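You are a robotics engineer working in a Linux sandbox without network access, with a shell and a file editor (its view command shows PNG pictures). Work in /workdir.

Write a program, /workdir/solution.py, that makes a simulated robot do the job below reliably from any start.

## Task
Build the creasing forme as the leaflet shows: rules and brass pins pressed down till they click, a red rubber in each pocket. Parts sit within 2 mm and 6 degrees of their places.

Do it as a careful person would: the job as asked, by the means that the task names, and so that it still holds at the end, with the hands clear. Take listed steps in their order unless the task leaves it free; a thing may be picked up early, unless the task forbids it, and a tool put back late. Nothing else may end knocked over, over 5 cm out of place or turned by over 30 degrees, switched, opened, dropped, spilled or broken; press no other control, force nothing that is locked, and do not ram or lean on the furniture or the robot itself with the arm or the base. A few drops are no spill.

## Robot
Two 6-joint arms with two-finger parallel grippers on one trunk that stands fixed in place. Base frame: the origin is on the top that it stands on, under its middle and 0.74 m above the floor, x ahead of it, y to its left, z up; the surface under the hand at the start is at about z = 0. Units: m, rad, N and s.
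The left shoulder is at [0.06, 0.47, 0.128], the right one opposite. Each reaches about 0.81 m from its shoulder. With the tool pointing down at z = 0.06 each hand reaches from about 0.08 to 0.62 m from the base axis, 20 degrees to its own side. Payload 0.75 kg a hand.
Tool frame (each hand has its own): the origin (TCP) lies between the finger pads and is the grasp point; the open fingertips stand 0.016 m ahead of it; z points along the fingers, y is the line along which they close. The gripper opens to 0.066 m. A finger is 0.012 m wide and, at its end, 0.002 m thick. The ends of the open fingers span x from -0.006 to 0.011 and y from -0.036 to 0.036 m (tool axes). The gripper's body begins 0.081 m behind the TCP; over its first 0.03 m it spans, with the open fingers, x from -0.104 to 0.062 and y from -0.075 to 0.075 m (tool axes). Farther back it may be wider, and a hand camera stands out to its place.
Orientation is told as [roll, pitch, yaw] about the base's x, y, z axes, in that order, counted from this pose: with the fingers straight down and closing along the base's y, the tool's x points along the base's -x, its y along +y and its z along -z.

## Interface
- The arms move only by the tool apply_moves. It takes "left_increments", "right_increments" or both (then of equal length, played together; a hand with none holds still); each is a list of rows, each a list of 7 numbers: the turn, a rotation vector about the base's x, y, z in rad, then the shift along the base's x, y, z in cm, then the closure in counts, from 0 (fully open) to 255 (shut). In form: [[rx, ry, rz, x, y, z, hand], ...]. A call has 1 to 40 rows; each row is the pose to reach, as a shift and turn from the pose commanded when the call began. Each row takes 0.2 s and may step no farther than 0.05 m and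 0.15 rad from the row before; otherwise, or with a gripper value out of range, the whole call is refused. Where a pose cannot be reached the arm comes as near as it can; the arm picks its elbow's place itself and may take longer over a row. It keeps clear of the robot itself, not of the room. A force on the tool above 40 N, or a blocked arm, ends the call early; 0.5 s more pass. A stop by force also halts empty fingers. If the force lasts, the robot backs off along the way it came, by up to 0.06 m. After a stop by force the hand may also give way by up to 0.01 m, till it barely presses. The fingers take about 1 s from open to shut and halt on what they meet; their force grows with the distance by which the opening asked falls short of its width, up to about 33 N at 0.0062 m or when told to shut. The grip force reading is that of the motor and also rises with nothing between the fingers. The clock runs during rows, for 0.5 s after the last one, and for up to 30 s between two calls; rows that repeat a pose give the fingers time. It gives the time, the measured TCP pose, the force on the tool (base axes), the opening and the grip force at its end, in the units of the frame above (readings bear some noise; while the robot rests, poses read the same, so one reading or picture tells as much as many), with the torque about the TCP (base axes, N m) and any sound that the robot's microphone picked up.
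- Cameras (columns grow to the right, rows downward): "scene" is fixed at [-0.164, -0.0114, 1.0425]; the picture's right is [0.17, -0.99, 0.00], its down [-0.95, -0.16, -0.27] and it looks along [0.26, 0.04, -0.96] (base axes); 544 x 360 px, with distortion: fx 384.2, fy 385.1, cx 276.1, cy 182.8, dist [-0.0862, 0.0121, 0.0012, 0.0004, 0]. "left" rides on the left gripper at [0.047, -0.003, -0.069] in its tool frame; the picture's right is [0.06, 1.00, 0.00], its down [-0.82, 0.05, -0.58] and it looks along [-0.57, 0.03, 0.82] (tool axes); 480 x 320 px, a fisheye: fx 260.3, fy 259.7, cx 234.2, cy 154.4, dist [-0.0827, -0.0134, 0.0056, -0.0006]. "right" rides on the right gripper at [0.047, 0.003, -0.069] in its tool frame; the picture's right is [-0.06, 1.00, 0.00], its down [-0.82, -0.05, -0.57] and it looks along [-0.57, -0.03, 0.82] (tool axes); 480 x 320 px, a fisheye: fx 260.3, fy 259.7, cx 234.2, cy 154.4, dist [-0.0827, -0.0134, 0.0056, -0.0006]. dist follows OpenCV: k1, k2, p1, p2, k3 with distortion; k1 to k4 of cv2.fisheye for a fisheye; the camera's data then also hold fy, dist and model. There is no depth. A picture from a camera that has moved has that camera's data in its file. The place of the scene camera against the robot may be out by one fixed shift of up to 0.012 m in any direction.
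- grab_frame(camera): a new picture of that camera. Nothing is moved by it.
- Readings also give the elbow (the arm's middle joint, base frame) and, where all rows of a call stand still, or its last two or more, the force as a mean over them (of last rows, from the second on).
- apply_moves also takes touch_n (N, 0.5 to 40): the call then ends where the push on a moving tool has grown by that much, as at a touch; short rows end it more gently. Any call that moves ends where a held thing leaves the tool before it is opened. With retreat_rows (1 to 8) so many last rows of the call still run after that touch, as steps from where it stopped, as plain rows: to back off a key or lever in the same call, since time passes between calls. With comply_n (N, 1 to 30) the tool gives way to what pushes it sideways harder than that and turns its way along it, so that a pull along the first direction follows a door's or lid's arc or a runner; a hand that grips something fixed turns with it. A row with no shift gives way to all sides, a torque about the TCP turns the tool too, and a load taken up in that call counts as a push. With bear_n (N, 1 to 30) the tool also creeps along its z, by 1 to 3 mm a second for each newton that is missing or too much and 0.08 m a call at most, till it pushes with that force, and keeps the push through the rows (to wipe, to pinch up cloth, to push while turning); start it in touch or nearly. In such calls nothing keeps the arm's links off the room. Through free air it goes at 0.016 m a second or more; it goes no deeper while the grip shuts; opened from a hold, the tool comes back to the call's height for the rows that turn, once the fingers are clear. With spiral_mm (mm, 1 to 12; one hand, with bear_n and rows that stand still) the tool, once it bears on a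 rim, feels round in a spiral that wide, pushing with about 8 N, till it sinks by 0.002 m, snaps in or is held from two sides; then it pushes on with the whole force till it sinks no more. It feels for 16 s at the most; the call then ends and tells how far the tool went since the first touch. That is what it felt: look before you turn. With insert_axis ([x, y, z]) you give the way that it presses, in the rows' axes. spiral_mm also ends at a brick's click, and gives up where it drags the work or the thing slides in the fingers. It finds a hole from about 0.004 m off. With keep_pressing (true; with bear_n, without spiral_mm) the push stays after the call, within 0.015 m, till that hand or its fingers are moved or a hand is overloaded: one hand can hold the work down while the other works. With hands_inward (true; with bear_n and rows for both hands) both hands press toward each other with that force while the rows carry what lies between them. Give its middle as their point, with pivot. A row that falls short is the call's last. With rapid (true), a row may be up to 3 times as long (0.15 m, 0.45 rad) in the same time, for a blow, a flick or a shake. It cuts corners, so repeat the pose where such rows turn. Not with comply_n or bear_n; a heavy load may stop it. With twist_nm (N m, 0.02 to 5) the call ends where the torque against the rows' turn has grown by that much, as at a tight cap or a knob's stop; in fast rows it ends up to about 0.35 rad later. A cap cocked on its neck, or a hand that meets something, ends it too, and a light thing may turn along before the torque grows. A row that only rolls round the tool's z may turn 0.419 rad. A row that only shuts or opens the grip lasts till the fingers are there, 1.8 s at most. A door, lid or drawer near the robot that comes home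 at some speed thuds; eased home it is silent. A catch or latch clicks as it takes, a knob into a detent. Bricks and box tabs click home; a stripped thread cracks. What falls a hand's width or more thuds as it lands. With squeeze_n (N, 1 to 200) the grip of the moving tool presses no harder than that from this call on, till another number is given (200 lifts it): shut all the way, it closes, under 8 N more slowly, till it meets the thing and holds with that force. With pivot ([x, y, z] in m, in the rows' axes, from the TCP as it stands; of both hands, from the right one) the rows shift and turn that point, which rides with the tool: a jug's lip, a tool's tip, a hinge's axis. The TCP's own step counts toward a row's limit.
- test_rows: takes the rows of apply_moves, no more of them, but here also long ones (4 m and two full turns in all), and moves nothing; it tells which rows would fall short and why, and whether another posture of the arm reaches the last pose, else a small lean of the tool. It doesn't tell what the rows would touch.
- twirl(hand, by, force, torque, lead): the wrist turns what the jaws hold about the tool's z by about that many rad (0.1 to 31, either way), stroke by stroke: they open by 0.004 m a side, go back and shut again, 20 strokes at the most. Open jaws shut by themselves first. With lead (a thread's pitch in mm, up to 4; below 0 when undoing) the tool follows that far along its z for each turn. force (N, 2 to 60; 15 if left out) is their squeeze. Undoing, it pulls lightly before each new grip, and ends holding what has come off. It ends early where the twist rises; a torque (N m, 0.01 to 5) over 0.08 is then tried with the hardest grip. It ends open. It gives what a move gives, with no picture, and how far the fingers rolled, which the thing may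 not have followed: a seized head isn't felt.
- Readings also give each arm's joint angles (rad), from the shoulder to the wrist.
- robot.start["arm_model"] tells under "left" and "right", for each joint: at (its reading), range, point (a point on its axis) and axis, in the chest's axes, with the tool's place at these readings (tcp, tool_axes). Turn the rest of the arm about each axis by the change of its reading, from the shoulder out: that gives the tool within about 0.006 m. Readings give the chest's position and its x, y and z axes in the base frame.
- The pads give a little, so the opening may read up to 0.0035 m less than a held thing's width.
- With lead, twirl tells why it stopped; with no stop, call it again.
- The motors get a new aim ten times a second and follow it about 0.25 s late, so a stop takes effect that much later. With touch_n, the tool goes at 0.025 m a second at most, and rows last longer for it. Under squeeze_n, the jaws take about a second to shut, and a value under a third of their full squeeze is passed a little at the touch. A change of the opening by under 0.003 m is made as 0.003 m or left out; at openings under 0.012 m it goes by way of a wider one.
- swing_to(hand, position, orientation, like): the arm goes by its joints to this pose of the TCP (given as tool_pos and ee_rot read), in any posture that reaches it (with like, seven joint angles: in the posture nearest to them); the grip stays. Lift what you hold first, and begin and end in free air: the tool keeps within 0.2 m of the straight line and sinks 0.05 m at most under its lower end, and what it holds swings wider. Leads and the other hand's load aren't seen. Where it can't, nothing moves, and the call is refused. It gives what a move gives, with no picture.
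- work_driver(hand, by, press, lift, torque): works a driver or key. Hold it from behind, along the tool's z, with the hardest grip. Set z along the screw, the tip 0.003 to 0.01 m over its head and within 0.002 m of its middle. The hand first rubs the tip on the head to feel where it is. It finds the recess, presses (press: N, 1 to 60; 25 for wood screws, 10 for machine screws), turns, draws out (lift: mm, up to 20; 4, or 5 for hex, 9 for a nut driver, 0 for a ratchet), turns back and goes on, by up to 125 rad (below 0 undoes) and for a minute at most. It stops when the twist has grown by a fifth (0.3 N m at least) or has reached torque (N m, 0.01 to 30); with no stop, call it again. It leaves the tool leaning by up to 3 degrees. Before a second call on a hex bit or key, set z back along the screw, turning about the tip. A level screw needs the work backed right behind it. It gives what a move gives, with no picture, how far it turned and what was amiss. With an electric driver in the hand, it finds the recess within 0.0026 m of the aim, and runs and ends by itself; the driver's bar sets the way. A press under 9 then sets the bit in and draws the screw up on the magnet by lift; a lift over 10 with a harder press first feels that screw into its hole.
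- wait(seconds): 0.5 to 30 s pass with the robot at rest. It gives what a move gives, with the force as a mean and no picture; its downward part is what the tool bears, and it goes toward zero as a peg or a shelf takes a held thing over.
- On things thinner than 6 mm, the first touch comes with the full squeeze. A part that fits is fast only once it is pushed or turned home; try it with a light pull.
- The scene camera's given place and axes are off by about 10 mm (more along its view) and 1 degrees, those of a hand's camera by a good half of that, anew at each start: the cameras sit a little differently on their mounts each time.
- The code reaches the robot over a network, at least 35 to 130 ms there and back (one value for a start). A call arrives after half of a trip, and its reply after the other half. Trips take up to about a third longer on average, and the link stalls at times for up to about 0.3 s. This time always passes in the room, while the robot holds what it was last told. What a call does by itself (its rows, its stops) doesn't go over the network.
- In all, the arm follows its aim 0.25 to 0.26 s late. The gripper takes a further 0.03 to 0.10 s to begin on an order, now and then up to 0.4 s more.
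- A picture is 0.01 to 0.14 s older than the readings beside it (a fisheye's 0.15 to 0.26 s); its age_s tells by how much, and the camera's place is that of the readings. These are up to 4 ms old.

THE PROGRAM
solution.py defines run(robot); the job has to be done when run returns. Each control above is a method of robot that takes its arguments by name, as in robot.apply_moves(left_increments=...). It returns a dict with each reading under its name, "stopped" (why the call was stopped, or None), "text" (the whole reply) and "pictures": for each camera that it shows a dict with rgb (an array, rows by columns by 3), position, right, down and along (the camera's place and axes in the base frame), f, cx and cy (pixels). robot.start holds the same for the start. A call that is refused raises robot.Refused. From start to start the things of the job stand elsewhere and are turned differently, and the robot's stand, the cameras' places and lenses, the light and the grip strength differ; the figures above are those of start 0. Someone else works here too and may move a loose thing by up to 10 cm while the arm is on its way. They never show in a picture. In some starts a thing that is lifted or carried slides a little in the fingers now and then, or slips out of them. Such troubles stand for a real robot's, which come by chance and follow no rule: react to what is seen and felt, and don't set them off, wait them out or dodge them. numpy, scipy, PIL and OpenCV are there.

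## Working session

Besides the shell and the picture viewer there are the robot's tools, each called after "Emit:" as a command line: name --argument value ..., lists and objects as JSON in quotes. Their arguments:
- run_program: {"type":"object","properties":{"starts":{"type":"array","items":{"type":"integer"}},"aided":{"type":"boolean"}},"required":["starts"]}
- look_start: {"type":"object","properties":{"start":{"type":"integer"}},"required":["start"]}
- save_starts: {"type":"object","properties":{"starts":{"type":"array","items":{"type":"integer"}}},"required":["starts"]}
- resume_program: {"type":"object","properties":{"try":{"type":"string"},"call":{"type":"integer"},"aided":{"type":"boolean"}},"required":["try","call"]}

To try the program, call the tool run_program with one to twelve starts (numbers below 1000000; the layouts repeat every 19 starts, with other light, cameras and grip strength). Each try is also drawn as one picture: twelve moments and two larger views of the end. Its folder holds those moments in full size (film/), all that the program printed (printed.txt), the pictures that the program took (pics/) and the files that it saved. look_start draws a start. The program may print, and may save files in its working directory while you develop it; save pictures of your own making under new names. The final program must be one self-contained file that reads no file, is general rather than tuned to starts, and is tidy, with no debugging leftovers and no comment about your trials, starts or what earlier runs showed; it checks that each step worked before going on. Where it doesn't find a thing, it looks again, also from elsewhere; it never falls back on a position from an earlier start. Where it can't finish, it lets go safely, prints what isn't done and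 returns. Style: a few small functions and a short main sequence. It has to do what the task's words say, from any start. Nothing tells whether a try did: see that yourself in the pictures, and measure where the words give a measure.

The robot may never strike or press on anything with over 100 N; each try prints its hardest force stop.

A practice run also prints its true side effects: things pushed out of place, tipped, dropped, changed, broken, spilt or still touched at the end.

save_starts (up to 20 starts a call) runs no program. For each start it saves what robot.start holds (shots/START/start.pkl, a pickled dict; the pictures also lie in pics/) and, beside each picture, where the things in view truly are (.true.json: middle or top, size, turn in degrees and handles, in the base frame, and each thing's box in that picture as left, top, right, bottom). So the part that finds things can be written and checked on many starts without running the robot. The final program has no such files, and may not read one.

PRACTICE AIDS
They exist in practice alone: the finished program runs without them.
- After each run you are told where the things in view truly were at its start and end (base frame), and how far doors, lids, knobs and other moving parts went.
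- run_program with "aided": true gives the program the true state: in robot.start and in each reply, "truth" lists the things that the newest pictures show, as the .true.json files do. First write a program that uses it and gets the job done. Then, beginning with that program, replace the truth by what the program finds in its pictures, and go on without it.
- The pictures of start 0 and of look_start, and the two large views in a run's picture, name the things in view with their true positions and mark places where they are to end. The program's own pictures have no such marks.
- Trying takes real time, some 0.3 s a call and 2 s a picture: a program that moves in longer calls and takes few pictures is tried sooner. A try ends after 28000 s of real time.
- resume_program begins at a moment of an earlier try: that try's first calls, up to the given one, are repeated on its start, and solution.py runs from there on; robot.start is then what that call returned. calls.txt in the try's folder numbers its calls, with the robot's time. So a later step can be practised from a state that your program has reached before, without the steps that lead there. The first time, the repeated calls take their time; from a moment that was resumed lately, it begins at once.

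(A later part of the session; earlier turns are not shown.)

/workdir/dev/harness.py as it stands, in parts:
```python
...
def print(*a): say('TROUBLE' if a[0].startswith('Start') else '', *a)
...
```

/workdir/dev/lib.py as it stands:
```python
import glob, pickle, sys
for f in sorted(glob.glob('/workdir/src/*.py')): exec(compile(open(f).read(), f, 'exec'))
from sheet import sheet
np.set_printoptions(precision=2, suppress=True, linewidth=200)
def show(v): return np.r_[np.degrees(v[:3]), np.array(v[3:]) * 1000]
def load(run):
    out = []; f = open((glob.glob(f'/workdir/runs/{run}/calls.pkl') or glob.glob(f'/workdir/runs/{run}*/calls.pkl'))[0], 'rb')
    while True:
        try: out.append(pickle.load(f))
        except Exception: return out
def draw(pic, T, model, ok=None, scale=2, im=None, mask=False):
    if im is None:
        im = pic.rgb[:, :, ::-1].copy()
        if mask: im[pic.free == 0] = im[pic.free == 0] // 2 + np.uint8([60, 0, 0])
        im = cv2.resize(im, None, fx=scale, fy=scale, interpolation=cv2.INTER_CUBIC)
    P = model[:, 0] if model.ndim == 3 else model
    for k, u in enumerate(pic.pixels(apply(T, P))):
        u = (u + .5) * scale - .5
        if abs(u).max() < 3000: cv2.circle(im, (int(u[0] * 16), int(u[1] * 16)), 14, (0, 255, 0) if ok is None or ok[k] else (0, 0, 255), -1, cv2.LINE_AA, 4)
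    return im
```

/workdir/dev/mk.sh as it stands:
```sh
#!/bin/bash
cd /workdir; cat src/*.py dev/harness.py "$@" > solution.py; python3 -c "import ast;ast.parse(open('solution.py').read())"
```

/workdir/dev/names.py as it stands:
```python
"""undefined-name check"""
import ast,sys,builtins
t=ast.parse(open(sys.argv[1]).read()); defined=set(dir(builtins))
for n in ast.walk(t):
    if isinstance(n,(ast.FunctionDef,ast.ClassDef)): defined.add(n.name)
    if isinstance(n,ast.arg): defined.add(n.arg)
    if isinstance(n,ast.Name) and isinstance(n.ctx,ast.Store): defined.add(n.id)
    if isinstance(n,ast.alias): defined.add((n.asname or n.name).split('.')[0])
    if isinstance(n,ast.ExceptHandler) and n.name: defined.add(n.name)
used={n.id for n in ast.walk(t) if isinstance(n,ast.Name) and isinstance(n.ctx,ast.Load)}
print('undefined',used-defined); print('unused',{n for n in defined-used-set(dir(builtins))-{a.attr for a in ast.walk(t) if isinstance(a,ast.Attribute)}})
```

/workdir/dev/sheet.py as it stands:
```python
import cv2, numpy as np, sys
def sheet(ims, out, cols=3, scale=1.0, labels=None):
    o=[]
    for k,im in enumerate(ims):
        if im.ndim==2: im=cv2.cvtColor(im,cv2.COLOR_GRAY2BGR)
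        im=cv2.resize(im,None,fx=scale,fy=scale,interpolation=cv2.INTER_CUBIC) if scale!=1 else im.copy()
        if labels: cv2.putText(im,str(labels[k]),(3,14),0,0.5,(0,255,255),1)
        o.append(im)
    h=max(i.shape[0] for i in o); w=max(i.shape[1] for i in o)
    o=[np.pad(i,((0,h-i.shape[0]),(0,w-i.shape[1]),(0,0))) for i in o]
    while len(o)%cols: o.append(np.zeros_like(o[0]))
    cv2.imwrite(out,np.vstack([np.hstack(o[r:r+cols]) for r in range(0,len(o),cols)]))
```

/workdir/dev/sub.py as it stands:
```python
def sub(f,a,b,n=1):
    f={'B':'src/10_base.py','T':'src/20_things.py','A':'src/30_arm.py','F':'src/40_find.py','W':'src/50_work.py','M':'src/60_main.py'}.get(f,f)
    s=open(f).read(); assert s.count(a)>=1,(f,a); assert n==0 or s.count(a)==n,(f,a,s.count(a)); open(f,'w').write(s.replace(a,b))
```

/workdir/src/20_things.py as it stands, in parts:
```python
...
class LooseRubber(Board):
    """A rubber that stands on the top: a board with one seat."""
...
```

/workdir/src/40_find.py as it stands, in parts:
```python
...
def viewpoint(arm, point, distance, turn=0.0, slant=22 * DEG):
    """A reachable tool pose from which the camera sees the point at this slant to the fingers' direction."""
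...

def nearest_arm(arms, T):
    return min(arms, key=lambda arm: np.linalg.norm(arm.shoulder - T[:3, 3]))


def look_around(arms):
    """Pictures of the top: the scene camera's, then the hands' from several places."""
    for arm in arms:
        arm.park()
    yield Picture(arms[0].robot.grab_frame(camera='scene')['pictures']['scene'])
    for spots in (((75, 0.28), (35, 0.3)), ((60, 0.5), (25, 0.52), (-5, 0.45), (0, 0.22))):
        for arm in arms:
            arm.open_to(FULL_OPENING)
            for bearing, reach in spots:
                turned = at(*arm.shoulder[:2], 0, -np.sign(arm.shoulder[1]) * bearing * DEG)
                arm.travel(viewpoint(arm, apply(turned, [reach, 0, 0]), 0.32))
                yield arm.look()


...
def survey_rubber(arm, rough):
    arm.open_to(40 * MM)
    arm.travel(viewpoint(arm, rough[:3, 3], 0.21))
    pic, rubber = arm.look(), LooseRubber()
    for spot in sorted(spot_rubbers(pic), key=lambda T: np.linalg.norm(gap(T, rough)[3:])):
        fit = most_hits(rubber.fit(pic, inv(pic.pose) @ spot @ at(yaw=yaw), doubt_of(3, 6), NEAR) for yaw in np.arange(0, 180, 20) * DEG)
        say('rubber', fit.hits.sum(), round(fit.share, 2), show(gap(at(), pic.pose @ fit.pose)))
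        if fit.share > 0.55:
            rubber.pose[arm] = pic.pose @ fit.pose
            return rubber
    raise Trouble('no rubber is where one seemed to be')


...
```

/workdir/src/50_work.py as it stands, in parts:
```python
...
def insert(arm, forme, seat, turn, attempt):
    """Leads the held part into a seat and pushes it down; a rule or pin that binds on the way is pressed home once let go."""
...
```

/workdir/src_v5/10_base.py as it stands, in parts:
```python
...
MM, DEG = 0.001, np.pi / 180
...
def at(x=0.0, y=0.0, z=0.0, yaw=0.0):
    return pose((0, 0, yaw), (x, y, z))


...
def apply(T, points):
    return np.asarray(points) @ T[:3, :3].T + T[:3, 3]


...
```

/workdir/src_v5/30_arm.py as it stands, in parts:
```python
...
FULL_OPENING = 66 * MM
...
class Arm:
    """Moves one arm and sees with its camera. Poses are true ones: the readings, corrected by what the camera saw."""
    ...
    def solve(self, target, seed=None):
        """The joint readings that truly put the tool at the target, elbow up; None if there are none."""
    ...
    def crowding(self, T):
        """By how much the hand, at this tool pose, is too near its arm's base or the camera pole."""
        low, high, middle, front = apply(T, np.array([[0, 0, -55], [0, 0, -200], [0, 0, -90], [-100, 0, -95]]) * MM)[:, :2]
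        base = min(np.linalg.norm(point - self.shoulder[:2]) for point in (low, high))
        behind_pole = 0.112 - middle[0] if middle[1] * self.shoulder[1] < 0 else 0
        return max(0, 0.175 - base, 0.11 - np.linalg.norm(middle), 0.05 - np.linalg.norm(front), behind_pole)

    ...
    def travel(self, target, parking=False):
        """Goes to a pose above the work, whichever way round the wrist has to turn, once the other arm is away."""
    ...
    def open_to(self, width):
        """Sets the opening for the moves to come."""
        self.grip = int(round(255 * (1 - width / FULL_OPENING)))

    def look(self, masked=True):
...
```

View /workdir/v/a.png

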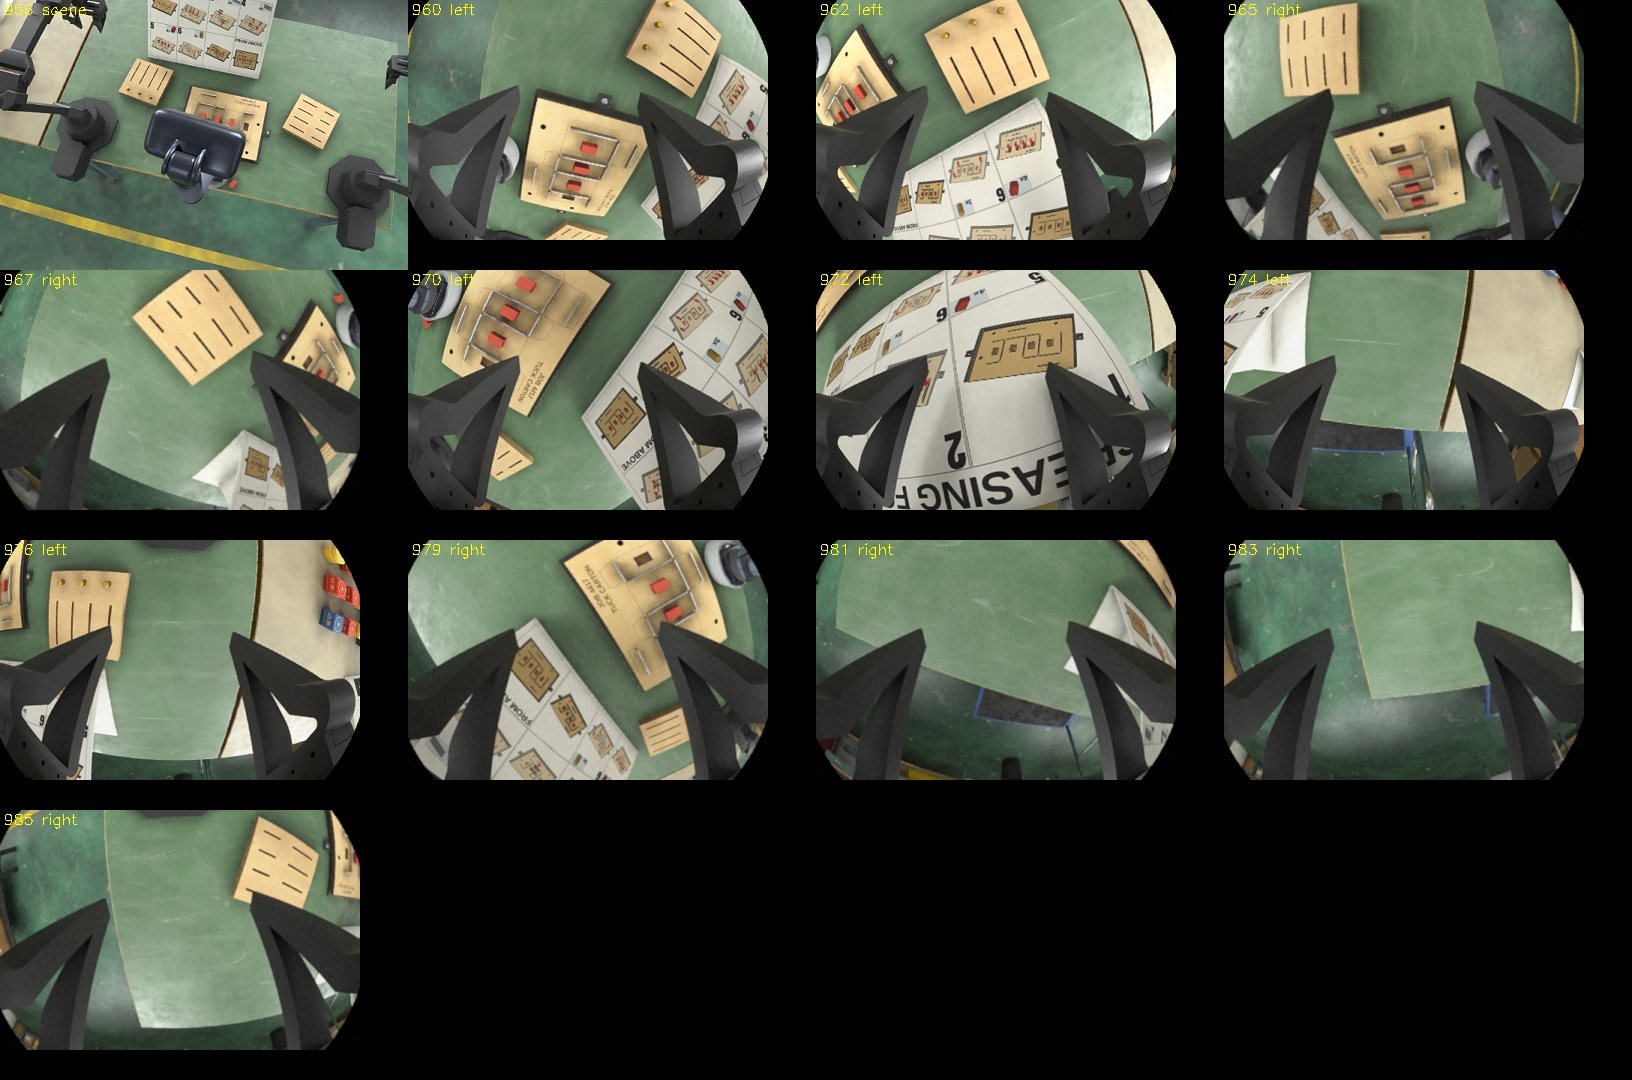

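```bash
cd /workdir && python3 - <<'EOF'
import sys; sys.path.insert(0,'/workdir/dev')
from lib import *
import json
L=[x for x in load('033_start380') if x[0]!='note']
for i in (960,962,970,972,974,976,979,981,983,985):
    s=L[i][1]['camera']; print(i,s,L[i-1][2][s+'_tool_pos'],L[i-1][2][s+'_ee_rot'],L[i-1][2][s+'_ft_force'])
for f in sorted(glob.glob('/workdir/shots/*/pics/*scene*.true.json'))[:1]:
    J=json.load(open(f)); print([t for t in (J if isinstance(J,list) else J['things']) if 'leaf' in t['name']])
rows=[]
for s in range(19):
    f=glob.glob(f'/workdir/shots/{s}/pics/*scene*.true.json')
    if not f: continue
    J=json.load(open(f[0])); J=J if isinstance(J,list) else J['things']
    print(s,[(t['name'][:7],t.get('centre',t.get('top'))) for t in J if 'leaf' in t['name']],[np.round(np.array(t.get('centre',t.get('top'))[:2])*100).astype(int).tolist() for t in J if 'rubber' in t['name']])
EOF
```

```text
960 left [0.1105, 0.2315, 0.2297] [-0.061, 0.204, -1.281] [-2.5, 9.1, -5.7]
962 left [0.2695, 0.3072, 0.2309] [-0.064, 0.206, -0.583] [-8.8, 5.1, -6.0]
970 left [0.2855, 0.0649, 0.2291] [-0.059, 0.211, -1.031] [-11.9, 20.6, -10.0]
972 left [0.4743, 0.2608, 0.2261] [-0.059, 0.119, -0.424] [-19.4, 9.2, -8.1]
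974 left [0.4718, 0.4969, 0.2309] [-0.065, 0.203, 0.101] [-17.2, -1.4, -7.6]
976 left [0.2443, 0.4569, 0.2305] [-0.063, 0.208, 0.03] [10.2, 1.2, 3.3]
979 right [0.2849, -0.0703, 0.2477] [0.037, 0.211, 1.065] [-12.5, -21.7, -12.9]
981 right [0.4695, -0.2695, 0.2416] [0.03, 0.117, 0.454] [-19.8, -8.8, -11.0]
983 right [0.4699, -0.5011, 0.2467] [0.037, 0.202, -0.075] [-12.9, 2.4, -5.8]
985 right [0.2399, -0.464, 0.2498] [0.037, 0.204, 0.01] [10.3, -1.9, 5.3]
[]
0 [] [[4, -9], [4, -16], [-1, -28], [0, -33]]
1 [] [[3, -12], [0, -27], [7, -22], [6, -33]]
2 [] [[9, -15], [2, -12], [2, -20], [9, -28]]
3 [] [[35, 15], [24, 32], [29, 28], [18, 47]]
4 [] [[3, -19], [2, -13], [-1, -27], [4, -29]]
5 [] [[56, 16], [56, 22], [60, 27], [54, 37]]
6 [] [[7, -20], [10, -16], [1, -24], [9, -26]]
7 [] [[7, -21], [1, -25], [2, -32], [14, -28]]
8 [] [[2, -25], [0, -30], [12, -25]]
9 [] [[1, -21], [0, -27], [8, -28], [7, -35]]
10 [] [[14, -18], [12, -26]]
11 [] [[10, -20], [16, -24], [14, -28], [8, -26]]
12 [] [[16, 12], [35, 10], [25, 14], [32, 32]]
13 [] [[32, 9], [26, 16], [34, 25], [27, 22]]
14 [] [[34, 9], [34, 20], [36, 28], [28, 22]]
15 [] [[8, -15], [13, -30]]
16 [] [[2, -9], [14, -30], [7, -23], [2, -25]]
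17 [] [[2, -18], [0, -22], [4, -32], [13, -35]]
18 [] [[2, -11], [14, -28], [13, -32], [9, -27]]
```

```bash
cd /workdir && PYTHONPATH=dev python3 - <<'EOF'
from sub import sub
sub('F', '''    for spots in (((75, 0.28), (35, 0.3)), ((60, 0.5), (25, 0.52), (-5, 0.45), (0, 0.22))):
        for arm in arms:
            arm.open_to(FULL_OPENING)
            for bearing, reach in spots:
                turned = at(*arm.shoulder[:2], 0, -np.sign(arm.shoulder[1]) * bearing * DEG)
                arm.travel(viewpoint(arm, apply(turned, [reach, 0, 0]), 0.32))
                yield arm.look()
''', '''    for distance, spots in ((0.32, ((75, 0.28), (100, 0.3), (35, 0.3))), (0.42, ((0, 0.26), (15, 0.45), (55, 0.48)))):
        for arm, (bearing, reach) in product(arms, spots):
            turned = at(*arm.shoulder[:2], 0, -np.sign(arm.shoulder[1]) * bearing * DEG)
            yield look_at(arm, apply(turned, [reach, 0, 0]), distance, FULL_OPENING)
''')
sub('F', '''def nearest_arm(''', '''def look_at(arm, point, distance, opening, slant=22 * DEG):
    """A picture of a place from above, or from as near to that as the arm gets."""
    arm.open_to(opening)
    with suppress(Trouble):
        arm.travel(viewpoint(arm, point, distance, slant=slant))
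    return arm.look()


def nearest_arm(''')
sub('F', '''    arm.open_to(FULL_OPENING)
    arm.travel(viewpoint(arm, rough[:3, 3], 0.27, slant=26 * DEG))
    pic = arm.look()
''', '''    pic = look_at(arm, rough[:3, 3], 0.27, FULL_OPENING, 26 * DEG)
''')
sub('F', '''    arm.open_to(40 * MM)
    arm.travel(viewpoint(arm, rough[:3, 3], 0.21))
    pic, rubber = arm.look(), LooseRubber()
''', '''    pic, rubber = look_at(arm, rough[:3, 3], 0.21, 40 * MM), LooseRubber()
''')
EOF
python3 - <<'EOF'
import sys; sys.path.insert(0,'/workdir/dev')
from lib import *
S=pickle.load(open('/workdir/shots/0/start.pkl','rb'))
class R: start=S
for side in ('left','right'):
    arm=Arm(R,side)
    for distance, spots in ((0.32, ((75, 0.28), (100, 0.3), (35, 0.3))), (0.42, ((0, 0.26), (15, 0.45), (55, 0.48)))):
        for b,r in spots:
            turned = at(*arm.shoulder[:2], 0, -np.sign(arm.shoulder[1]) * b * DEG)
            T=viewpoint(arm, apply(turned, [r, 0, 0]), distance); print(side,b,r,T[:3,3],arm.solve(T),round(arm.crowding(T),3))
EOF
sed -n '783,812p' runs/033_start380/out.txt | grep -v "^      " | cut -c1-170
```

```text
left 75 0.28 [0.13 0.23 0.24] [ 1.3  -0.25  1.82 -0.    1.75 -0.01] 0
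left 100 0.3 [0.02 0.2  0.24] [ 1.74 -0.18  1.75 -0.    1.75 -0.01] 0
left 35 0.3 [0.28 0.32 0.24] [ 0.6  -0.18  1.75 -0.    1.75 -0.01] 0
left 0 0.26 [0.27 0.47 0.34] [-0.01 -0.33  1.55 -0.    2.09 -0.01] 0
left 15 0.45 [0.42 0.38 0.33] [ 0.26  0.17  1.01 -0.    2.05 -0.01] 0
left 55 0.48 [0.29 0.14 0.33] [ 0.95  0.31  0.81 -0.    2.12 -0.01] 0
right 75 0.28 [ 0.13 -0.23  0.24] [ 1.3  -0.25  1.82 -0.    1.75 -0.01] 0
right 100 0.3 [ 0.02 -0.21  0.24] [ 1.73 -0.19  1.76 -0.    1.75 -0.01] 0
right 35 0.3 [ 0.28 -0.32  0.24] [ 0.6  -0.19  1.76 -0.    1.75 -0.01] 0
right 0 0.26 [ 0.27 -0.47  0.34] [-0.01 -0.33  1.56 -0.    2.09 -0.02] 0
right 15 0.45 [ 0.42 -0.38  0.33] [ 0.25  0.16  1.02 -0.    2.05 -0.01] 0
right 55 0.48 [ 0.29 -0.15  0.33] [ 0.95  0.3   0.82 -0.    2.11 -0.01] 0
rubber 92 0.96 [  0.25   0.05 -28.88 -14.51 -64.08  14.78]
rubber [('right', 5.3, 28, array([80.,  0.]))] True 1468.0
  closed rubber [-0.16 -0.01  0.18  0.26  1.02 -1.04] opening 0.0263
  tamp [ 0.21  0.25 -0.32 -1.92  0.58 -1.78] ejecti [0.195, -0.07, 0.026] y89 t0 [0.017, 0.035] dz14.1
  off [ 0.2   0.    0.   -0.   -0.29 -2.82]
  hold 0.415 -0.4 0.0 ejecti [0.197, -0.07, 0.049] y90 t0 [0.04, 0.058] dz13.8
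  enter 0 4 [-1 -1] q2 1.54 miss
    stage [-1.65 -2.42 -1.23] low 0.0 ejecti [0.175, -0.07, 0.028] y92 t17 [0.016, 0.041] dz15.8
    stage [ 0.26 -0.49 -3.19] low 0.0 ejecti [0.173, -0.072, 0.026] y92 t17 [0.014, 0.039] dz16.2
    stage [ 0.8   0.4  -4.26] low 0.0 ejecti [0.174, -0.07, 0.022] y90 t0 [0.013, 0.031] dz13.4
  pushed 6.6 left 0.1  ejecti [0.174, -0.07, 0.021] y90 t0 [0.012, 0.03] dz13.9
  placed 0  ejecti [0.175, -0.07, 0.021] y90 t0 [0.012, 0.03] dz57.5
checkpoint 1235
```

```bash
cd /workdir && dev/mk.sh && python3 dev/names.py solution.py; wc -l solution.py
```

```text
undefined {'STATE'}
unused {'__getattr__', 'truth_all', '_', '_tm'}
1344 solution.py
```

Emit:
run_program --starts '[217,212,214,380,407,426,402,404,413,409,414,415]' --aided true

```text
start 217: the program ran to its end; ended at 1279 s after 1291 calls; force stops 0; side effects: none; picture: runs/034_start217/film.png
truly, at the start (base frame, m): ejection rubber middle [-0.002, -0.167, 0.009], turned -61.0 degrees; ejection rubber middle [0.017, -0.253, 0.009], turned -126.0 degrees; ejection rubber middle [0.003, -0.297, 0.009], turned -104.0 degrees; ejection rubber middle [0.124, -0.249, 0.009], turned -115.0 degrees; long creasing rule middle [0.203, 0.369, 0.022], turned -64.0 degrees; long creasing rule middle [0.218, 0.336, 0.022], turned -64.0 degrees; long creasing rule middle [0.234, 0.304, 0.022], turned -64.0 degrees; long creasing rule middle [0.249, 0.271, 0.022], turned -64.0 degrees; medium creasing rule middle [0.235, -0.243, 0.022], turned -121.0 degrees; medium creasing rule middle [0.266, -0.262, 0.022], turned -121.0 degrees; medium creasing rule middle [0.297, -0.28, 0.022], turned -121.0 degrees; medium creasing rule middle [0.328, -0.298, 0.022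], turned -121.0 degrees; short creasing rule middle [0.197, -0.307, 0.022], turned -121.0 degrees; short creasing rule middle [0.228, -0.325, 0.022], turned -121.0 degrees; short creasing rule middle [0.259, -0.344, 0.022], turned -121.0 degrees; short creasing rule middle [0.29, -0.362, 0.022], turned -121.0 degrees
truly, at the end (base frame, m): ejection rubber middle [0.175, 0.03, 0.021], turned -90.0 degrees; ejection rubber middle [0.175, -0.02, 0.021], turned 90.0 degrees; ejection rubber middle [0.175, -0.07, 0.021], turned 90.0 degrees; ejection rubber middle [0.175, 0.08, 0.021], turned 90.0 degrees; long creasing rule middle [0.175, 0.11, 0.017], turned -90.0 degrees; long creasing rule middle [0.175, -0.05, 0.017], turned -90.0 degrees; long creasing rule middle [0.175, 0.01, 0.017], turned -90.0 degrees; long creasing rule middle [0.175, 0.05, 0.017], turned -90.0 degrees; medium creasing rule middle [0.26, 0.08, 0.017], turned -90.0 degrees; medium creasing rule middle [0.222, 0.08, 0.017], turned -90.0 degrees; medium creasing rule middle [0.128, -0.02, 0.017], turned -90.0 degrees; medium creasing rule middle [0.09, -0.02, 0.017], turned -90.0 degrees; short creasing rule middle [0.222, -0.07, 0.017], turned -90.0 degrees; short creasing rule middle [0.128, 0.03, 0.017], turned -90.0 degrees; short creasing rule middle [0.128, -0.07, 0.017], turned -90.0 degrees; brass lay pin middle [0.087, 0.095, 0.017], turned -43.0 degrees

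start 212: the program ran to its end; ended at 1317 s after 1304 calls; force stops 0; side effects: none; picture: runs/034_start212/film.png
truly, at the start (base frame, m): ejection rubber middle [0.346, 0.154, 0.009], turned 109.0 degrees; ejection rubber middle [0.243, 0.319, 0.009], turned 96.0 degrees; ejection rubber middle [0.293, 0.278, 0.009], turned 122.0 degrees; ejection rubber middle [0.185, 0.473, 0.009], turned 59.0 degrees; long creasing rule middle [0.105, -0.283, 0.022], turned 58.0 degrees; long creasing rule middle [0.125, -0.252, 0.022], turned 58.0 degrees; long creasing rule middle [0.144, -0.222, 0.022], turned 58.0 degrees; long creasing rule middle [0.163, -0.192, 0.022], turned 58.0 degrees; medium creasing rule middle [0.095, 0.236, 0.022], turned 85.0 degrees; medium creasing rule middle [0.059, 0.239, 0.022], turned 85.0 degrees; medium creasing rule middle [0.023, 0.243, 0.022], turned 85.0 degrees; medium creasing rule middle [-0.013, 0.246, 0.022], turned 85.0 degrees; short creasing rule middle [0.101, 0.31, 0.022], turned 85.0 degrees; short creasing rule middle [0.066, 0.313, 0.022], turned 85.0 degrees; short creasing rule middle [0.03, 0.316, 0.022], turned 85.0 degrees; short creasing rule middle [-0.006, 0.32, 0.022], turned 85.0 degrees
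truly, at the end (base frame, m): ejection rubber middle [0.175, 0.12, 0.021], turned 90.0 degrees; ejection rubber middle [0.175, 0.02, 0.021], turned 90.0 degrees; ejection rubber middle [0.175, 0.07, 0.021], turned 90.0 degrees; ejection rubber middle [0.175, -0.03, 0.021], turned 90.0 degrees; long creasing rule middle [0.175, 0.1, 0.017], turned -90.0 degrees; long creasing rule middle [0.175, 0.04, 0.017], turned -90.0 degrees; long creasing rule middle [0.175, 0.0, 0.017], turned -90.0 degrees; long creasing rule middle [0.175, -0.06, 0.017], turned -90.0 degrees; medium creasing rule middle [0.09, -0.03, 0.017], turned 90.0 degrees; medium creasing rule middle [0.26, 0.07, 0.017], turned 90.0 degrees; medium creasing rule middle [0.222, 0.07, 0.017], turned 90.0 degrees; medium creasing rule middle [0.128, -0.03, 0.017], turned 90.0 degrees; short creasing rule middle [0.222, 0.02, 0.017], turned 90.0 degrees; short creasing rule middle [0.128, 0.02, 0.017], turned 90.0 degrees; short creasing rule middle [0.128, 0.12, 0.017], turned -90.0 degrees; brass lay pin middle [0.263, 0.14, 0.017], turned 79.0 degrees

start 214: the program ran to its end; ended at 1676 s after 1659 calls; force stops 0; side effects: none; picture: runs/034_start214/film.png
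truly, at the start (base frame, m): ejection rubber middle [0.562, 0.158, 0.009], turned 129.0 degrees; ejection rubber middle [0.562, 0.217, 0.009], turned 102.0 degrees; ejection rubber middle [0.598, 0.274, 0.009], turned 126.0 degrees; ejection rubber middle [0.541, 0.373, 0.009], turned 103.0 degrees; long creasing rule middle [0.36, -0.373, 0.022], turned 72.0 degrees; long creasing rule middle [0.371, -0.338, 0.022], turned 72.0 degrees; long creasing rule middle [0.382, -0.304, 0.022], turned 72.0 degrees; long creasing rule middle [0.393, -0.27, 0.022], turned 72.0 degrees; medium creasing rule middle [0.455, 0.27, 0.022], turned 89.0 degrees; medium creasing rule middle [0.419, 0.27, 0.022], turned 89.0 degrees; medium creasing rule middle [0.383, 0.271, 0.022], turned 89.0 degrees; medium creasing rule middle [0.347, 0.272, 0.022], turned 89.0 degrees; short creasing rule middle [0.457, 0.344, 0.022], turned 89.0 degrees; short creasing rule middle [0.421, 0.344, 0.022], turned 89.0 degrees; short creasing rule middle [0.385, 0.345, 0.022], turned 89.0 degrees; short creasing rule middle [0.349, 0.346, 0.022], turned 89.0 degrees
truly, at the end (base frame, m): ejection rubber middle [0.425, -0.08, 0.021], turned 91.0 degrees; ejection rubber middle [0.425, -0.03, 0.021], turned 90.0 degrees; ejection rubber middle [0.425, 0.07, 0.021], turned 90.0 degrees; ejection rubber middle [0.425, 0.02, 0.021], turned 90.0 degrees; long creasing rule middle [0.425, 0.05, 0.017], turned -90.0 degrees; long creasing rule middle [0.425, -0.01, 0.017], turned -90.0 degrees; long creasing rule middle [0.425, -0.05, 0.017], turned 90.0 degrees; long creasing rule middle [0.425, -0.11, 0.017], turned 90.0 degrees; medium creasing rule middle [0.378, -0.08, 0.017], turned 90.0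 degrees; medium creasing rule middle [0.472, 0.02, 0.017], turned 90.0 degrees; medium creasing rule middle [0.51, 0.02, 0.017], turned -90.0 degrees; medium creasing rule middle [0.34, -0.08, 0.017], turned 90.0 degrees; short creasing rule middle [0.378, -0.03, 0.017], turned 90.0 degrees; short creasing rule middle [0.378, 0.07, 0.017], turned 90.0 degrees; short creasing rule middle [0.472, 0.07, 0.017], turned 90.0 degrees; short creasing rule middle [0.472, -0.03, 0.017], turned 90.0 degrees

start 380: the program ran to its end; ended at 1147 s after 1061 calls; force stops 0; side effects: none; picture: runs/034_start380/film.png
truly, at the start (base frame, m): ejection rubber middle [0.04, -0.094, 0.009], turned -118.0 degrees; ejection rubber middle [0.039, -0.155, 0.009], turned -115.0 degrees; ejection rubber middle [-0.01, -0.278, 0.009], turned -51.0 degrees; ejection rubber middle [-0.005, -0.334, 0.009], turned -84.0 degrees; long creasing rule middle [0.297, 0.363, 0.022], turned -99.0 degrees; long creasing rule middle [0.292, 0.327, 0.022], turned -99.0 degrees; long creasing rule middle [0.286, 0.291, 0.022], turned -99.0 degrees; long creasing rule middle [0.281, 0.256, 0.022], turned -99.0 degrees; medium creasing rule middle [0.209, -0.238, 0.022], turned -108.0 degrees; medium creasing rule middle [0.243, -0.25, 0.022], turned -108.0 degrees; medium creasing rule middle [0.277, -0.261, 0.022], turned -108.0 degrees; medium creasing rule middle [0.312, -0.272, 0.022], turned -108.0 degrees; short creasing rule middle [0.186, -0.309, 0.022], turned -108.0 degrees; short creasing rule middle [0.22, -0.32, 0.022], turned -108.0 degrees; short creasing rule middle [0.254, -0.331, 0.022], turned -108.0 degrees; short creasing rule middle [0.289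, -0.342, 0.022], turned -108.0 degrees
truly, at the end (base frame, m): ejection rubber middle [0.175, 0.08, 0.021], turned -90.0 degrees; ejection rubber middle [0.175, 0.03, 0.021], turned 90.0 degrees; ejection rubber middle [0.175, -0.02, 0.021], turned -90.0 degrees; ejection rubber middle [0.175, -0.07, 0.021], turned -90.0 degrees; long creasing rule middle [0.175, -0.05, 0.017], turned -90.0 degrees; long creasing rule middle [0.175, 0.01, 0.017], turned -90.0 degrees; long creasing rule middle [0.175, 0.11, 0.017], turned -90.0 degrees; long creasing rule middle [0.175, 0.05, 0.017], turned -90.0 degrees; medium creasing rule middle [0.09, -0.02, 0.017], turned -90.0 degrees; medium creasing rule middle [0.26, 0.08, 0.017], turned -90.0 degrees; medium creasing rule middle [0.222, 0.08, 0.017], turned -90.0 degrees; short creasing rule middle [0.222, -0.07, 0.017], turned -90.0 degrees; short creasing rule middle [0.128, -0.07, 0.017], turned -90.0 degrees; short creasing rule middle [0.222, 0.03, 0.017], turned -90.0 degrees; brass lay pin middle [0.087, 0.095, 0.017], turned -152.0 degrees; brass lay pin middle [0.087, -0.09, 0.017], turned 177.0 degrees

start 407: the program ran to its end; ended at 1142 s after 1134 calls; force stops 0; side effects: none; picture: runs/034_start407/film.png
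truly, at the start (base frame, m): ejection rubber middle [-0.002, -0.167, 0.009], turned -61.0 degrees; ejection rubber middle [0.017, -0.253, 0.009], turned -126.0 degrees; ejection rubber middle [0.003, -0.297, 0.009], turned -104.0 degrees; ejection rubber middle [0.124, -0.249, 0.009], turned -115.0 degrees; long creasing rule middle [0.203, 0.369, 0.022], turned -64.0 degrees; long creasing rule middle [0.218, 0.336, 0.022], turned -64.0 degrees; long creasing rule middle [0.234, 0.304, 0.022], turned -64.0 degrees; long creasing rule middle [0.249, 0.271, 0.022], turned -64.0 degrees; medium creasing rule middle [0.235, -0.243, 0.022], turned -121.0 degrees; medium creasing rule middle [0.266, -0.262, 0.022], turned -121.0 degrees; medium creasing rule middle [0.297, -0.28, 0.022], turned -121.0 degrees; medium creasing rule middle [0.328, -0.298, 0.022], turned -121.0 degrees; short creasing rule middle [0.197, -0.307, 0.022], turned -121.0 degrees; short creasing rule middle [0.228, -0.325, 0.022], turned -121.0 degrees; short creasing rule middle [0.259, -0.344, 0.022], turned -121.0 degrees; short creasing rule middle [0.29, -0.362, 0.022], turned -121.0 degrees
truly, at the end (base frame, m): ejection rubber middle [0.175, -0.07, 0.021], turned -90.0 degrees; ejection rubber middle [0.175, -0.02, 0.021], turned 90.0 degrees; ejection rubber middle [0.175, 0.03, 0.021], turned 90.0 degrees; ejection rubber middle [0.175, 0.08, 0.021], turned -90.0 degrees; long creasing rule middle [0.175, 0.11, 0.017], turned -90.0 degrees; long creasing rule middle [0.175, -0.05, 0.017], turned -90.0 degrees; long creasing rule middle [0.175, 0.01, 0.017], turned -90.0 degrees; long creasing rule middle [0.175, 0.05, 0.017], turned -90.0 degrees; medium creasing rule middle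 [0.26, 0.08, 0.017], turned -90.0 degrees; medium creasing rule middle [0.222, 0.08, 0.017], turned -90.0 degrees; medium creasing rule middle [0.128, -0.02, 0.017], turned -90.0 degrees; medium creasing rule middle [0.09, -0.02, 0.017], turned -90.0 degrees; short creasing rule middle [0.222, -0.07, 0.017], turned -90.0 degrees; short creasing rule middle [0.222, 0.03, 0.017], turned -90.0 degrees; short creasing rule middle [0.128, 0.03, 0.017], turned -90.0 degrees; short creasing rule middle [0.128, -0.07, 0.017], turned -90.0 degrees

start 426: the program ran to its end; ended at 1163 s after 1098 calls; force stops 0; side effects: none; picture: runs/034_start426/film.png
truly, at the start (base frame, m): ejection rubber middle [-0.002, -0.167, 0.009], turned -61.0 degrees; ejection rubber middle [0.017, -0.253, 0.009], turned -126.0 degrees; ejection rubber middle [0.003, -0.297, 0.009], turned -104.0 degrees; ejection rubber middle [0.124, -0.249, 0.009], turned -115.0 degrees; long creasing rule middle [0.203, 0.369, 0.022], turned -64.0 degrees; long creasing rule middle [0.218, 0.336, 0.022], turned -64.0 degrees; long creasing rule middle [0.234, 0.304, 0.022], turned -64.0 degrees; long creasing rule middle [0.249, 0.271, 0.022], turned -64.0 degrees; medium creasing rule middle [0.235, -0.243, 0.022], turned -121.0 degrees; medium creasing rule middle [0.266, -0.262, 0.022], turned -121.0 degrees; medium creasing rule middle [0.297, -0.28, 0.022], turned -121.0 degrees; medium creasing rule middle [0.328, -0.298, 0.022], turned -121.0 degrees; short creasing rule middle [0.197, -0.307, 0.022], turned -121.0 degrees; short creasing rule middle [0.228, -0.325, 0.022], turned -121.0 degrees; short creasing rule middle [0.259, -0.344, 0.022], turned -121.0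 degrees; short creasing rule middle [0.29, -0.362, 0.022], turned -121.0 degrees
truly, at the end (base frame, m): ejection rubber middle [0.175, -0.02, 0.021], turned -90.0 degrees; ejection rubber middle [0.175, 0.03, 0.021], turned 91.0 degrees; ejection rubber middle [0.175, -0.07, 0.021], turned 90.0 degrees; ejection rubber middle [0.175, 0.08, 0.021], turned -90.0 degrees; long creasing rule middle [0.175, 0.11, 0.017], turned -90.0 degrees; long creasing rule middle [0.175, -0.05, 0.017], turned -90.0 degrees; long creasing rule middle [0.175, 0.01, 0.017], turned -90.0 degrees; long creasing rule middle [0.175, 0.05, 0.017], turned -90.0 degrees; medium creasing rule middle [0.26, 0.08, 0.017], turned -90.0 degrees; medium creasing rule middle [0.222, 0.08, 0.017], turned -90.0 degrees; medium creasing rule middle [0.128, -0.02, 0.017], turned -90.0 degrees; medium creasing rule middle [0.09, -0.02, 0.017], turned -90.0 degrees; short creasing rule middle [0.128, -0.07, 0.017], turned -90.0 degrees; short creasing rule middle [0.222, 0.03, 0.017], turned -90.0 degrees; short creasing rule middle [0.128, 0.03, 0.017], turned -90.0 degrees; short creasing rule middle [0.222, -0.07, 0.017], turned -90.0 degrees

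start 402: the program ran to its end; ended at 1322 s after 1333 calls; force stops 0; side effects: none; picture: runs/034_start402/film.png
truly, at the start (base frame, m): ejection rubber middle [0.346, 0.154, 0.009], turned 109.0 degrees; ejection rubber middle [0.243, 0.319, 0.009], turned 96.0 degrees; ejection rubber middle [0.293, 0.278, 0.009], turned 122.0 degrees; ejection rubber middle [0.185, 0.473, 0.009], turned 59.0 degrees; long creasing rule middle [0.105, -0.283, 0.022], turned 58.0 degrees; long creasing rule middle [0.125, -0.252, 0.022], turned 58.0 degrees; long creasing rule middle [0.144, -0.222, 0.022], turned 58.0 degrees; long creasing rule middle [0.163, -0.192, 0.022], turned 58.0 degrees; medium creasing rule middle [0.095, 0.236, 0.022], turned 85.0 degrees; medium creasing rule middle [0.059, 0.239, 0.022], turned 85.0 degrees; medium creasing rule middle [0.023, 0.243, 0.022], turned 85.0 degrees; medium creasing rule middle [-0.013, 0.246, 0.022], turned 85.0 degrees; short creasing rule middle [0.101, 0.31, 0.022], turned 85.0 degrees; short creasing rule middle [0.066, 0.313, 0.022], turned 85.0 degrees; short creasing rule middle [0.03, 0.316, 0.022], turned 85.0 degrees; short creasing rule middle [-0.006, 0.32, 0.022], turned 85.0 degrees
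truly, at the end (base frame, m): ejection rubber middle [0.175, 0.12, 0.021], turned 90.0 degrees; ejection rubber middle [0.175, 0.02, 0.021], turned 90.0 degrees; ejection rubber middle [0.175, 0.07, 0.021], turned 90.0 degrees; ejection rubber middle [0.175, -0.03, 0.021], turned 90.0 degrees; long creasing rule middle [0.175, 0.1, 0.017], turned -90.0 degrees; long creasing rule middle [0.175, 0.04, 0.017], turned -90.0 degrees; long creasing rule middle [0.175, 0.0, 0.017], turned -90.0 degrees; long creasing rule middle [0.175, -0.06, 0.017], turned -90.0 degrees; medium creasing rule middle [0.09, -0.03, 0.017], turned 90.0 degrees; medium creasing rule middle [0.128, -0.03, 0.017], turned 90.0 degrees; medium creasing rule middle [0.222, 0.07, 0.017], turned 90.0 degrees; medium creasing rule middle [0.26, 0.07, 0.017], turned 90.0 degrees; short creasing rule middle [0.222, 0.12, 0.017], turned 90.0 degrees; short creasing rule middle [0.222, 0.02, 0.017], turned 90.0 degrees; short creasing rule middle [0.128, 0.02, 0.017], turned 90.0 degrees; short creasing rule middle [0.128, 0.12, 0.017], turned -90.0 degrees

start 404: the program ran to its end; ended at 3540 s after 1589 calls; force stops 0; side effects: none; picture: runs/034_start404/film.png
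truly, at the start (base frame, m): ejection rubber middle [0.562, 0.158, 0.009], turned 129.0 degrees; ejection rubber middle [0.562, 0.217, 0.009], turned 102.0 degrees; ejection rubber middle [0.598, 0.274, 0.009], turned 126.0 degrees; ejection rubber middle [0.541, 0.373, 0.009], turned 103.0 degrees; long creasing rule middle [0.36, -0.373, 0.022], turned 72.0 degrees; long creasing rule middle [0.371, -0.338, 0.022], turned 72.0 degrees; long creasing rule middle [0.382, -0.304, 0.022], turned 72.0 degrees; long creasing rule middle [0.393, -0.27, 0.022], turned 72.0 degrees; medium creasing rule middle [0.455, 0.27, 0.022], turned 89.0 degrees; medium creasing rule middle [0.419, 0.27, 0.022], turned 89.0 degrees; medium creasing rule middle [0.383, 0.271, 0.022], turned 89.0 degrees; medium creasing rule middle [0.347, 0.272, 0.022], turned 89.0 degrees; short creasing rule middle [0.457, 0.344, 0.022], turned 89.0 degrees; short creasing rule middle [0.421, 0.344, 0.022], turned 89.0 degrees; short creasing rule middle [0.385, 0.345, 0.022], turned 89.0 degrees; short creasing rule middle [0.349, 0.346, 0.022], turned 89.0 degrees
truly, at the end (base frame, m): ejection rubber middle [0.562, 0.158, 0.009], turned 129.0 degrees; ejection rubber middle [0.562, 0.217, 0.009], turned 102.0 degrees; ejection rubber middle [0.598, 0.274, 0.009], turned 126.0 degrees; ejection rubber middle [0.541, 0.373, 0.009], turned 103.0 degrees; long creasing rule middle [0.36, -0.373, 0.022], turned 72.0 degrees; long creasing rule middle [0.371, -0.338, 0.022], turned 72.0 degrees; long creasing rule middle [0.382, -0.304, 0.022], turned 72.0 degrees; long creasing rule middle [0.393, -0.27, 0.022], turned 72.0 degrees; medium creasing rule middle [0.455, 0.27, 0.022], turned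 89.0 degrees; medium creasing rule middle [0.419, 0.27, 0.022], turned 89.0 degrees; medium creasing rule middle [0.383, 0.271, 0.022], turned 89.0 degrees; medium creasing rule middle [0.347, 0.272, 0.022], turned 89.0 degrees; short creasing rule middle [0.457, 0.344, 0.022], turned 89.0 degrees; short creasing rule middle [0.421, 0.344, 0.022], turned 89.0 degrees; short creasing rule middle [0.385, 0.345, 0.022], turned 89.0 degrees; short creasing rule middle [0.349, 0.346, 0.022], turned 89.0 degrees

start 413: the program ran to its end; ended at 1362 s after 1330 calls; force stops 0; side effects: none; picture: runs/034_start413/film.png
truly, at the start (base frame, m): ejection rubber middle [0.335, 0.089, 0.009], turned 85.0 degrees; ejection rubber middle [0.34, 0.205, 0.009], turned 66.0 degrees; ejection rubber middle [0.356, 0.281, 0.009], turned 132.0 degrees; ejection rubber middle [0.283, 0.215, 0.009], turned 59.0 degrees; long creasing rule middle [0.256, -0.403, 0.022], turned 87.0 degrees; long creasing rule middle [0.258, -0.367, 0.022], turned 87.0 degrees; long creasing rule middle [0.26, -0.331, 0.022], turned 87.0 degrees; long creasing rule middle [0.262, -0.295, 0.022], turned 87.0 degrees; medium creasing rule middle [0.185, 0.166, 0.022], turned 69.0 degrees; medium creasing rule middle [0.151, 0.179, 0.022], turned 69.0 degrees; medium creasing rule middle [0.117, 0.192, 0.022], turned 69.0 degrees; medium creasing rule middle [0.084, 0.204, 0.022], turned 69.0 degrees; short creasing rule middle [0.211, 0.236, 0.022], turned 69.0 degrees; short creasing rule middle [0.177, 0.248, 0.022], turned 69.0 degrees; short creasing rule middle [0.143, 0.261, 0.022], turned 69.0 degrees; short creasing rule middle [0.11, 0.274, 0.022], turned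 69.0 degrees
truly, at the end (base frame, m): ejection rubber middle [0.175, 0.02, 0.021], turned 90.0 degrees; ejection rubber middle [0.175, -0.13, 0.021], turned 90.0 degrees; ejection rubber middle [0.175, -0.03, 0.021], turned 91.0 degrees; ejection rubber middle [0.175, -0.08, 0.021], turned 90.0 degrees; long creasing rule middle [0.175, 0.0, 0.017], turned 90.0 degrees; long creasing rule middle [0.175, -0.06, 0.017], turned 90.0 degrees; long creasing rule middle [0.175, -0.1, 0.017], turned 90.0 degrees; long creasing rule middle [0.175, -0.16, 0.017], turned 90.0 degrees; medium creasing rule middle [0.26, -0.03, 0.017], turned 90.0 degrees; medium creasing rule middle [0.128, -0.13, 0.017], turned 90.0 degrees; medium creasing rule middle [0.09, -0.13, 0.017], turned 90.0 degrees; medium creasing rule middle [0.222, -0.03, 0.017], turned 90.0 degrees; short creasing rule middle [0.128, 0.02, 0.017], turned 90.0 degrees; short creasing rule middle [0.128, -0.08, 0.017], turned 90.0 degrees; short creasing rule middle [0.222, -0.08, 0.017], turned 90.0 degrees; short creasing rule middle [0.222, 0.02, 0.017], turned 90.0 degrees

start 409: the program ran to its end; ended at 1388 s after 1295 calls; force stops 0; side effects: none; picture: runs/034_start409/film.png
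truly, at the start (base frame, m): ejection rubber middle [0.01, -0.221, 0.009], turned -114.0 degrees; ejection rubber middle [0.142, -0.185, 0.009], turned -132.0 degrees; ejection rubber middle [0.043, -0.31, 0.009], turned -79.0 degrees; ejection rubber middle [0.122, -0.261, 0.009], turned -100.0 degrees; long creasing rule middle [0.218, 0.372, 0.022], turned -72.0 degrees; long creasing rule middle [0.229, 0.338, 0.022], turned -72.0 degrees; long creasing rule middle [0.24, 0.303, 0.022], turned -72.0 degrees; long creasing rule middle [0.251, 0.269, 0.022], turned -72.0 degrees; medium creasing rule middle [0.243, -0.26, 0.022], turned -100.0 degrees; medium creasing rule middle [0.279, -0.266, 0.022], turned -100.0 degrees; medium creasing rule middle [0.314, -0.272, 0.022], turned -100.0 degrees; medium creasing rule middle [0.35, -0.278, 0.022], turned -100.0 degrees; short creasing rule middle [0.231, -0.332, 0.022], turned -100.0 degrees; short creasing rule middle [0.266, -0.339, 0.022], turned -100.0 degrees; short creasing rule middle [0.302, -0.345, 0.022], turned -100.0 degrees; short creasing rule middle [0.337, -0.351, 0.022], turned -100.0 degrees
truly, at the end (base frame, m): ejection rubber middle [0.175, -0.02, 0.021], turned 90.0 degrees; ejection rubber middle [0.175, 0.08, 0.021], turned -90.0 degrees; ejection rubber middle [0.175, -0.07, 0.021], turned -90.0 degrees; ejection rubber middle [0.175, 0.03, 0.021], turned -90.0 degrees; long creasing rule middle [0.175, -0.05, 0.017], turned -90.0 degrees; long creasing rule middle [0.175, 0.01, 0.017], turned -90.0 degrees; long creasing rule middle [0.175, 0.05, 0.017], turned -90.0 degrees; long creasing rule middle [0.175, 0.11, 0.017], turned -90.0 degrees; medium creasing rule middle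 [0.09, -0.02, 0.017], turned -90.0 degrees; medium creasing rule middle [0.26, 0.08, 0.017], turned -90.0 degrees; medium creasing rule middle [0.222, 0.08, 0.017], turned -90.0 degrees; medium creasing rule middle [0.128, -0.02, 0.017], turned 90.0 degrees; short creasing rule middle [0.222, -0.07, 0.017], turned -90.0 degrees; short creasing rule middle [0.128, -0.07, 0.017], turned -90.0 degrees; brass lay pin middle [0.087, 0.095, 0.018], turned -101.0 degrees; brass lay pin middle [0.193, -0.109, 0.017], turned -10.0 degrees

start 414: the program ran to its end; ended at 1239 s after 1145 calls; force stops 0; side effects: none; picture: runs/034_start414/film.png
truly, at the start (base frame, m): ejection rubber middle [0.082, -0.154, 0.009], turned -43.0 degrees; ejection rubber middle [0.044, -0.208, 0.009], turned -118.0 degrees; ejection rubber middle [0.042, -0.247, 0.009], turned -93.0 degrees; ejection rubber middle [0.126, -0.305, 0.009], turned -96.0 degrees; long creasing rule middle [0.307, 0.283, 0.022], turned -94.0 degrees; long creasing rule middle [0.305, 0.247, 0.022], turned -94.0 degrees; long creasing rule middle [0.302, 0.211, 0.022], turned -94.0 degrees; long creasing rule middle [0.299, 0.175, 0.022], turned -94.0 degrees; medium creasing rule middle [0.206, -0.204, 0.022], turned -78.0 degrees; medium creasing rule middle [0.241, -0.196, 0.022], turned -78.0 degrees; medium creasing rule middle [0.276, -0.189, 0.022], turned -78.0 degrees; medium creasing rule middle [0.311, -0.182, 0.022], turned -78.0 degrees; short creasing rule middle [0.221, -0.276, 0.022], turned -78.0 degrees; short creasing rule middle [0.256, -0.269, 0.022], turned -78.0 degrees; short creasing rule middle [0.291, -0.262, 0.022], turned -78.0 degrees; short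 creasing rule middle [0.326, -0.254, 0.022], turned -78.0 degrees
truly, at the end (base frame, m): ejection rubber middle [0.175, -0.07, 0.021], turned -90.0 degrees; ejection rubber middle [0.175, -0.02, 0.021], turned 90.0 degrees; ejection rubber middle [0.175, 0.03, 0.021], turned 90.0 degrees; ejection rubber middle [0.175, 0.08, 0.021], turned -90.0 degrees; long creasing rule middle [0.175, 0.11, 0.017], turned 90.0 degrees; long creasing rule middle [0.175, 0.05, 0.017], turned 90.0 degrees; long creasing rule middle [0.175, 0.01, 0.017], turned 90.0 degrees; long creasing rule middle [0.175, -0.05, 0.017], turned 90.0 degrees; medium creasing rule middle [0.09, -0.02, 0.017], turned -90.0 degrees; medium creasing rule middle [0.26, 0.08, 0.017], turned -90.0 degrees; medium creasing rule middle [0.222, 0.08, 0.017], turned -90.0 degrees; medium creasing rule middle [0.128, -0.02, 0.017], turned -90.0 degrees; short creasing rule middle [0.222, 0.03, 0.017], turned -90.0 degrees; short creasing rule middle [0.128, -0.07, 0.017], turned -90.0 degrees; short creasing rule middle [0.128, 0.03, 0.017], turned -90.0 degrees; short creasing rule middle [0.222, -0.07, 0.017], turned -90.0 degrees

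start 415: the program ran to its end; ended at 1410 s after 1238 calls; force stops 0; side effects: forme pad on the floor; picture: runs/034_start415/film.png
truly, at the start (base frame, m): ejection rubber middle [0.025, -0.092, 0.009], turned -86.0 degrees; ejection rubber middle [0.144, -0.305, 0.009], turned -129.0 degrees; ejection rubber middle [0.069, -0.227, 0.009], turned -96.0 degrees; ejection rubber middle [0.016, -0.252, 0.009], turned -101.0 degrees; long creasing rule middle [0.261, 0.37, 0.022], turned -54.0 degrees; long creasing rule middle [0.282, 0.341, 0.022], turned -54.0 degrees; long creasing rule middle [0.304, 0.312, 0.022], turned -54.0 degrees; long creasing rule middle [0.325, 0.283, 0.022], turned -54.0 degrees; medium creasing rule middle [0.215, -0.224, 0.022], turned -89.0 degrees; medium creasing rule middle [0.251, -0.224, 0.022], turned -89.0 degrees; medium creasing rule middle [0.287, -0.223, 0.022], turned -89.0 degrees; medium creasing rule middle [0.323, -0.223, 0.022], turned -89.0 degrees; short creasing rule middle [0.216, -0.298, 0.022], turned -89.0 degrees; short creasing rule middle [0.252, -0.298, 0.022], turned -89.0 degrees; short creasing rule middle [0.288, -0.297, 0.022], turned -89.0 degrees; short creasing rule middle [0.324, -0.297, 0.022], turned -89.0 degrees
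truly, at the end (base frame, m): ejection rubber middle [0.175, -0.02, 0.021], turned 90.0 degrees; ejection rubber middle [0.175, 0.08, 0.021], turned -90.0 degrees; ejection rubber middle [0.175, 0.03, 0.021], turned 90.0 degrees; long creasing rule middle [0.175, -0.05, 0.017], turned -90.0 degrees; long creasing rule middle [0.175, 0.01, 0.017], turned -90.0 degrees; long creasing rule middle [0.175, 0.05, 0.017], turned -90.0 degrees; long creasing rule middle [0.175, 0.11, 0.017], turned 90.0 degrees; medium creasing rule middle [0.26, 0.08, 0.017], turned -90.0 degrees; medium creasing rule middle [0.09, -0.02, 0.017], turned -90.0 degrees; medium creasing rule middle [0.222, 0.08, 0.017], turned -90.0 degrees; medium creasing rule middle [0.128, -0.02, 0.017], turned -90.0 degrees; short creasing rule middle [0.128, 0.03, 0.017], turned -90.0 degrees; short creasing rule middle [0.222, -0.07, 0.017], turned -90.0 degrees; short creasing rule middle [0.128, -0.07, 0.017], turned -90.0 degrees; short creasing rule middle [0.222, 0.03, 0.017], turned 90.0 degrees; brass lay pin middle [0.203, 0.319, 0.022], turned -54.0 degrees
```

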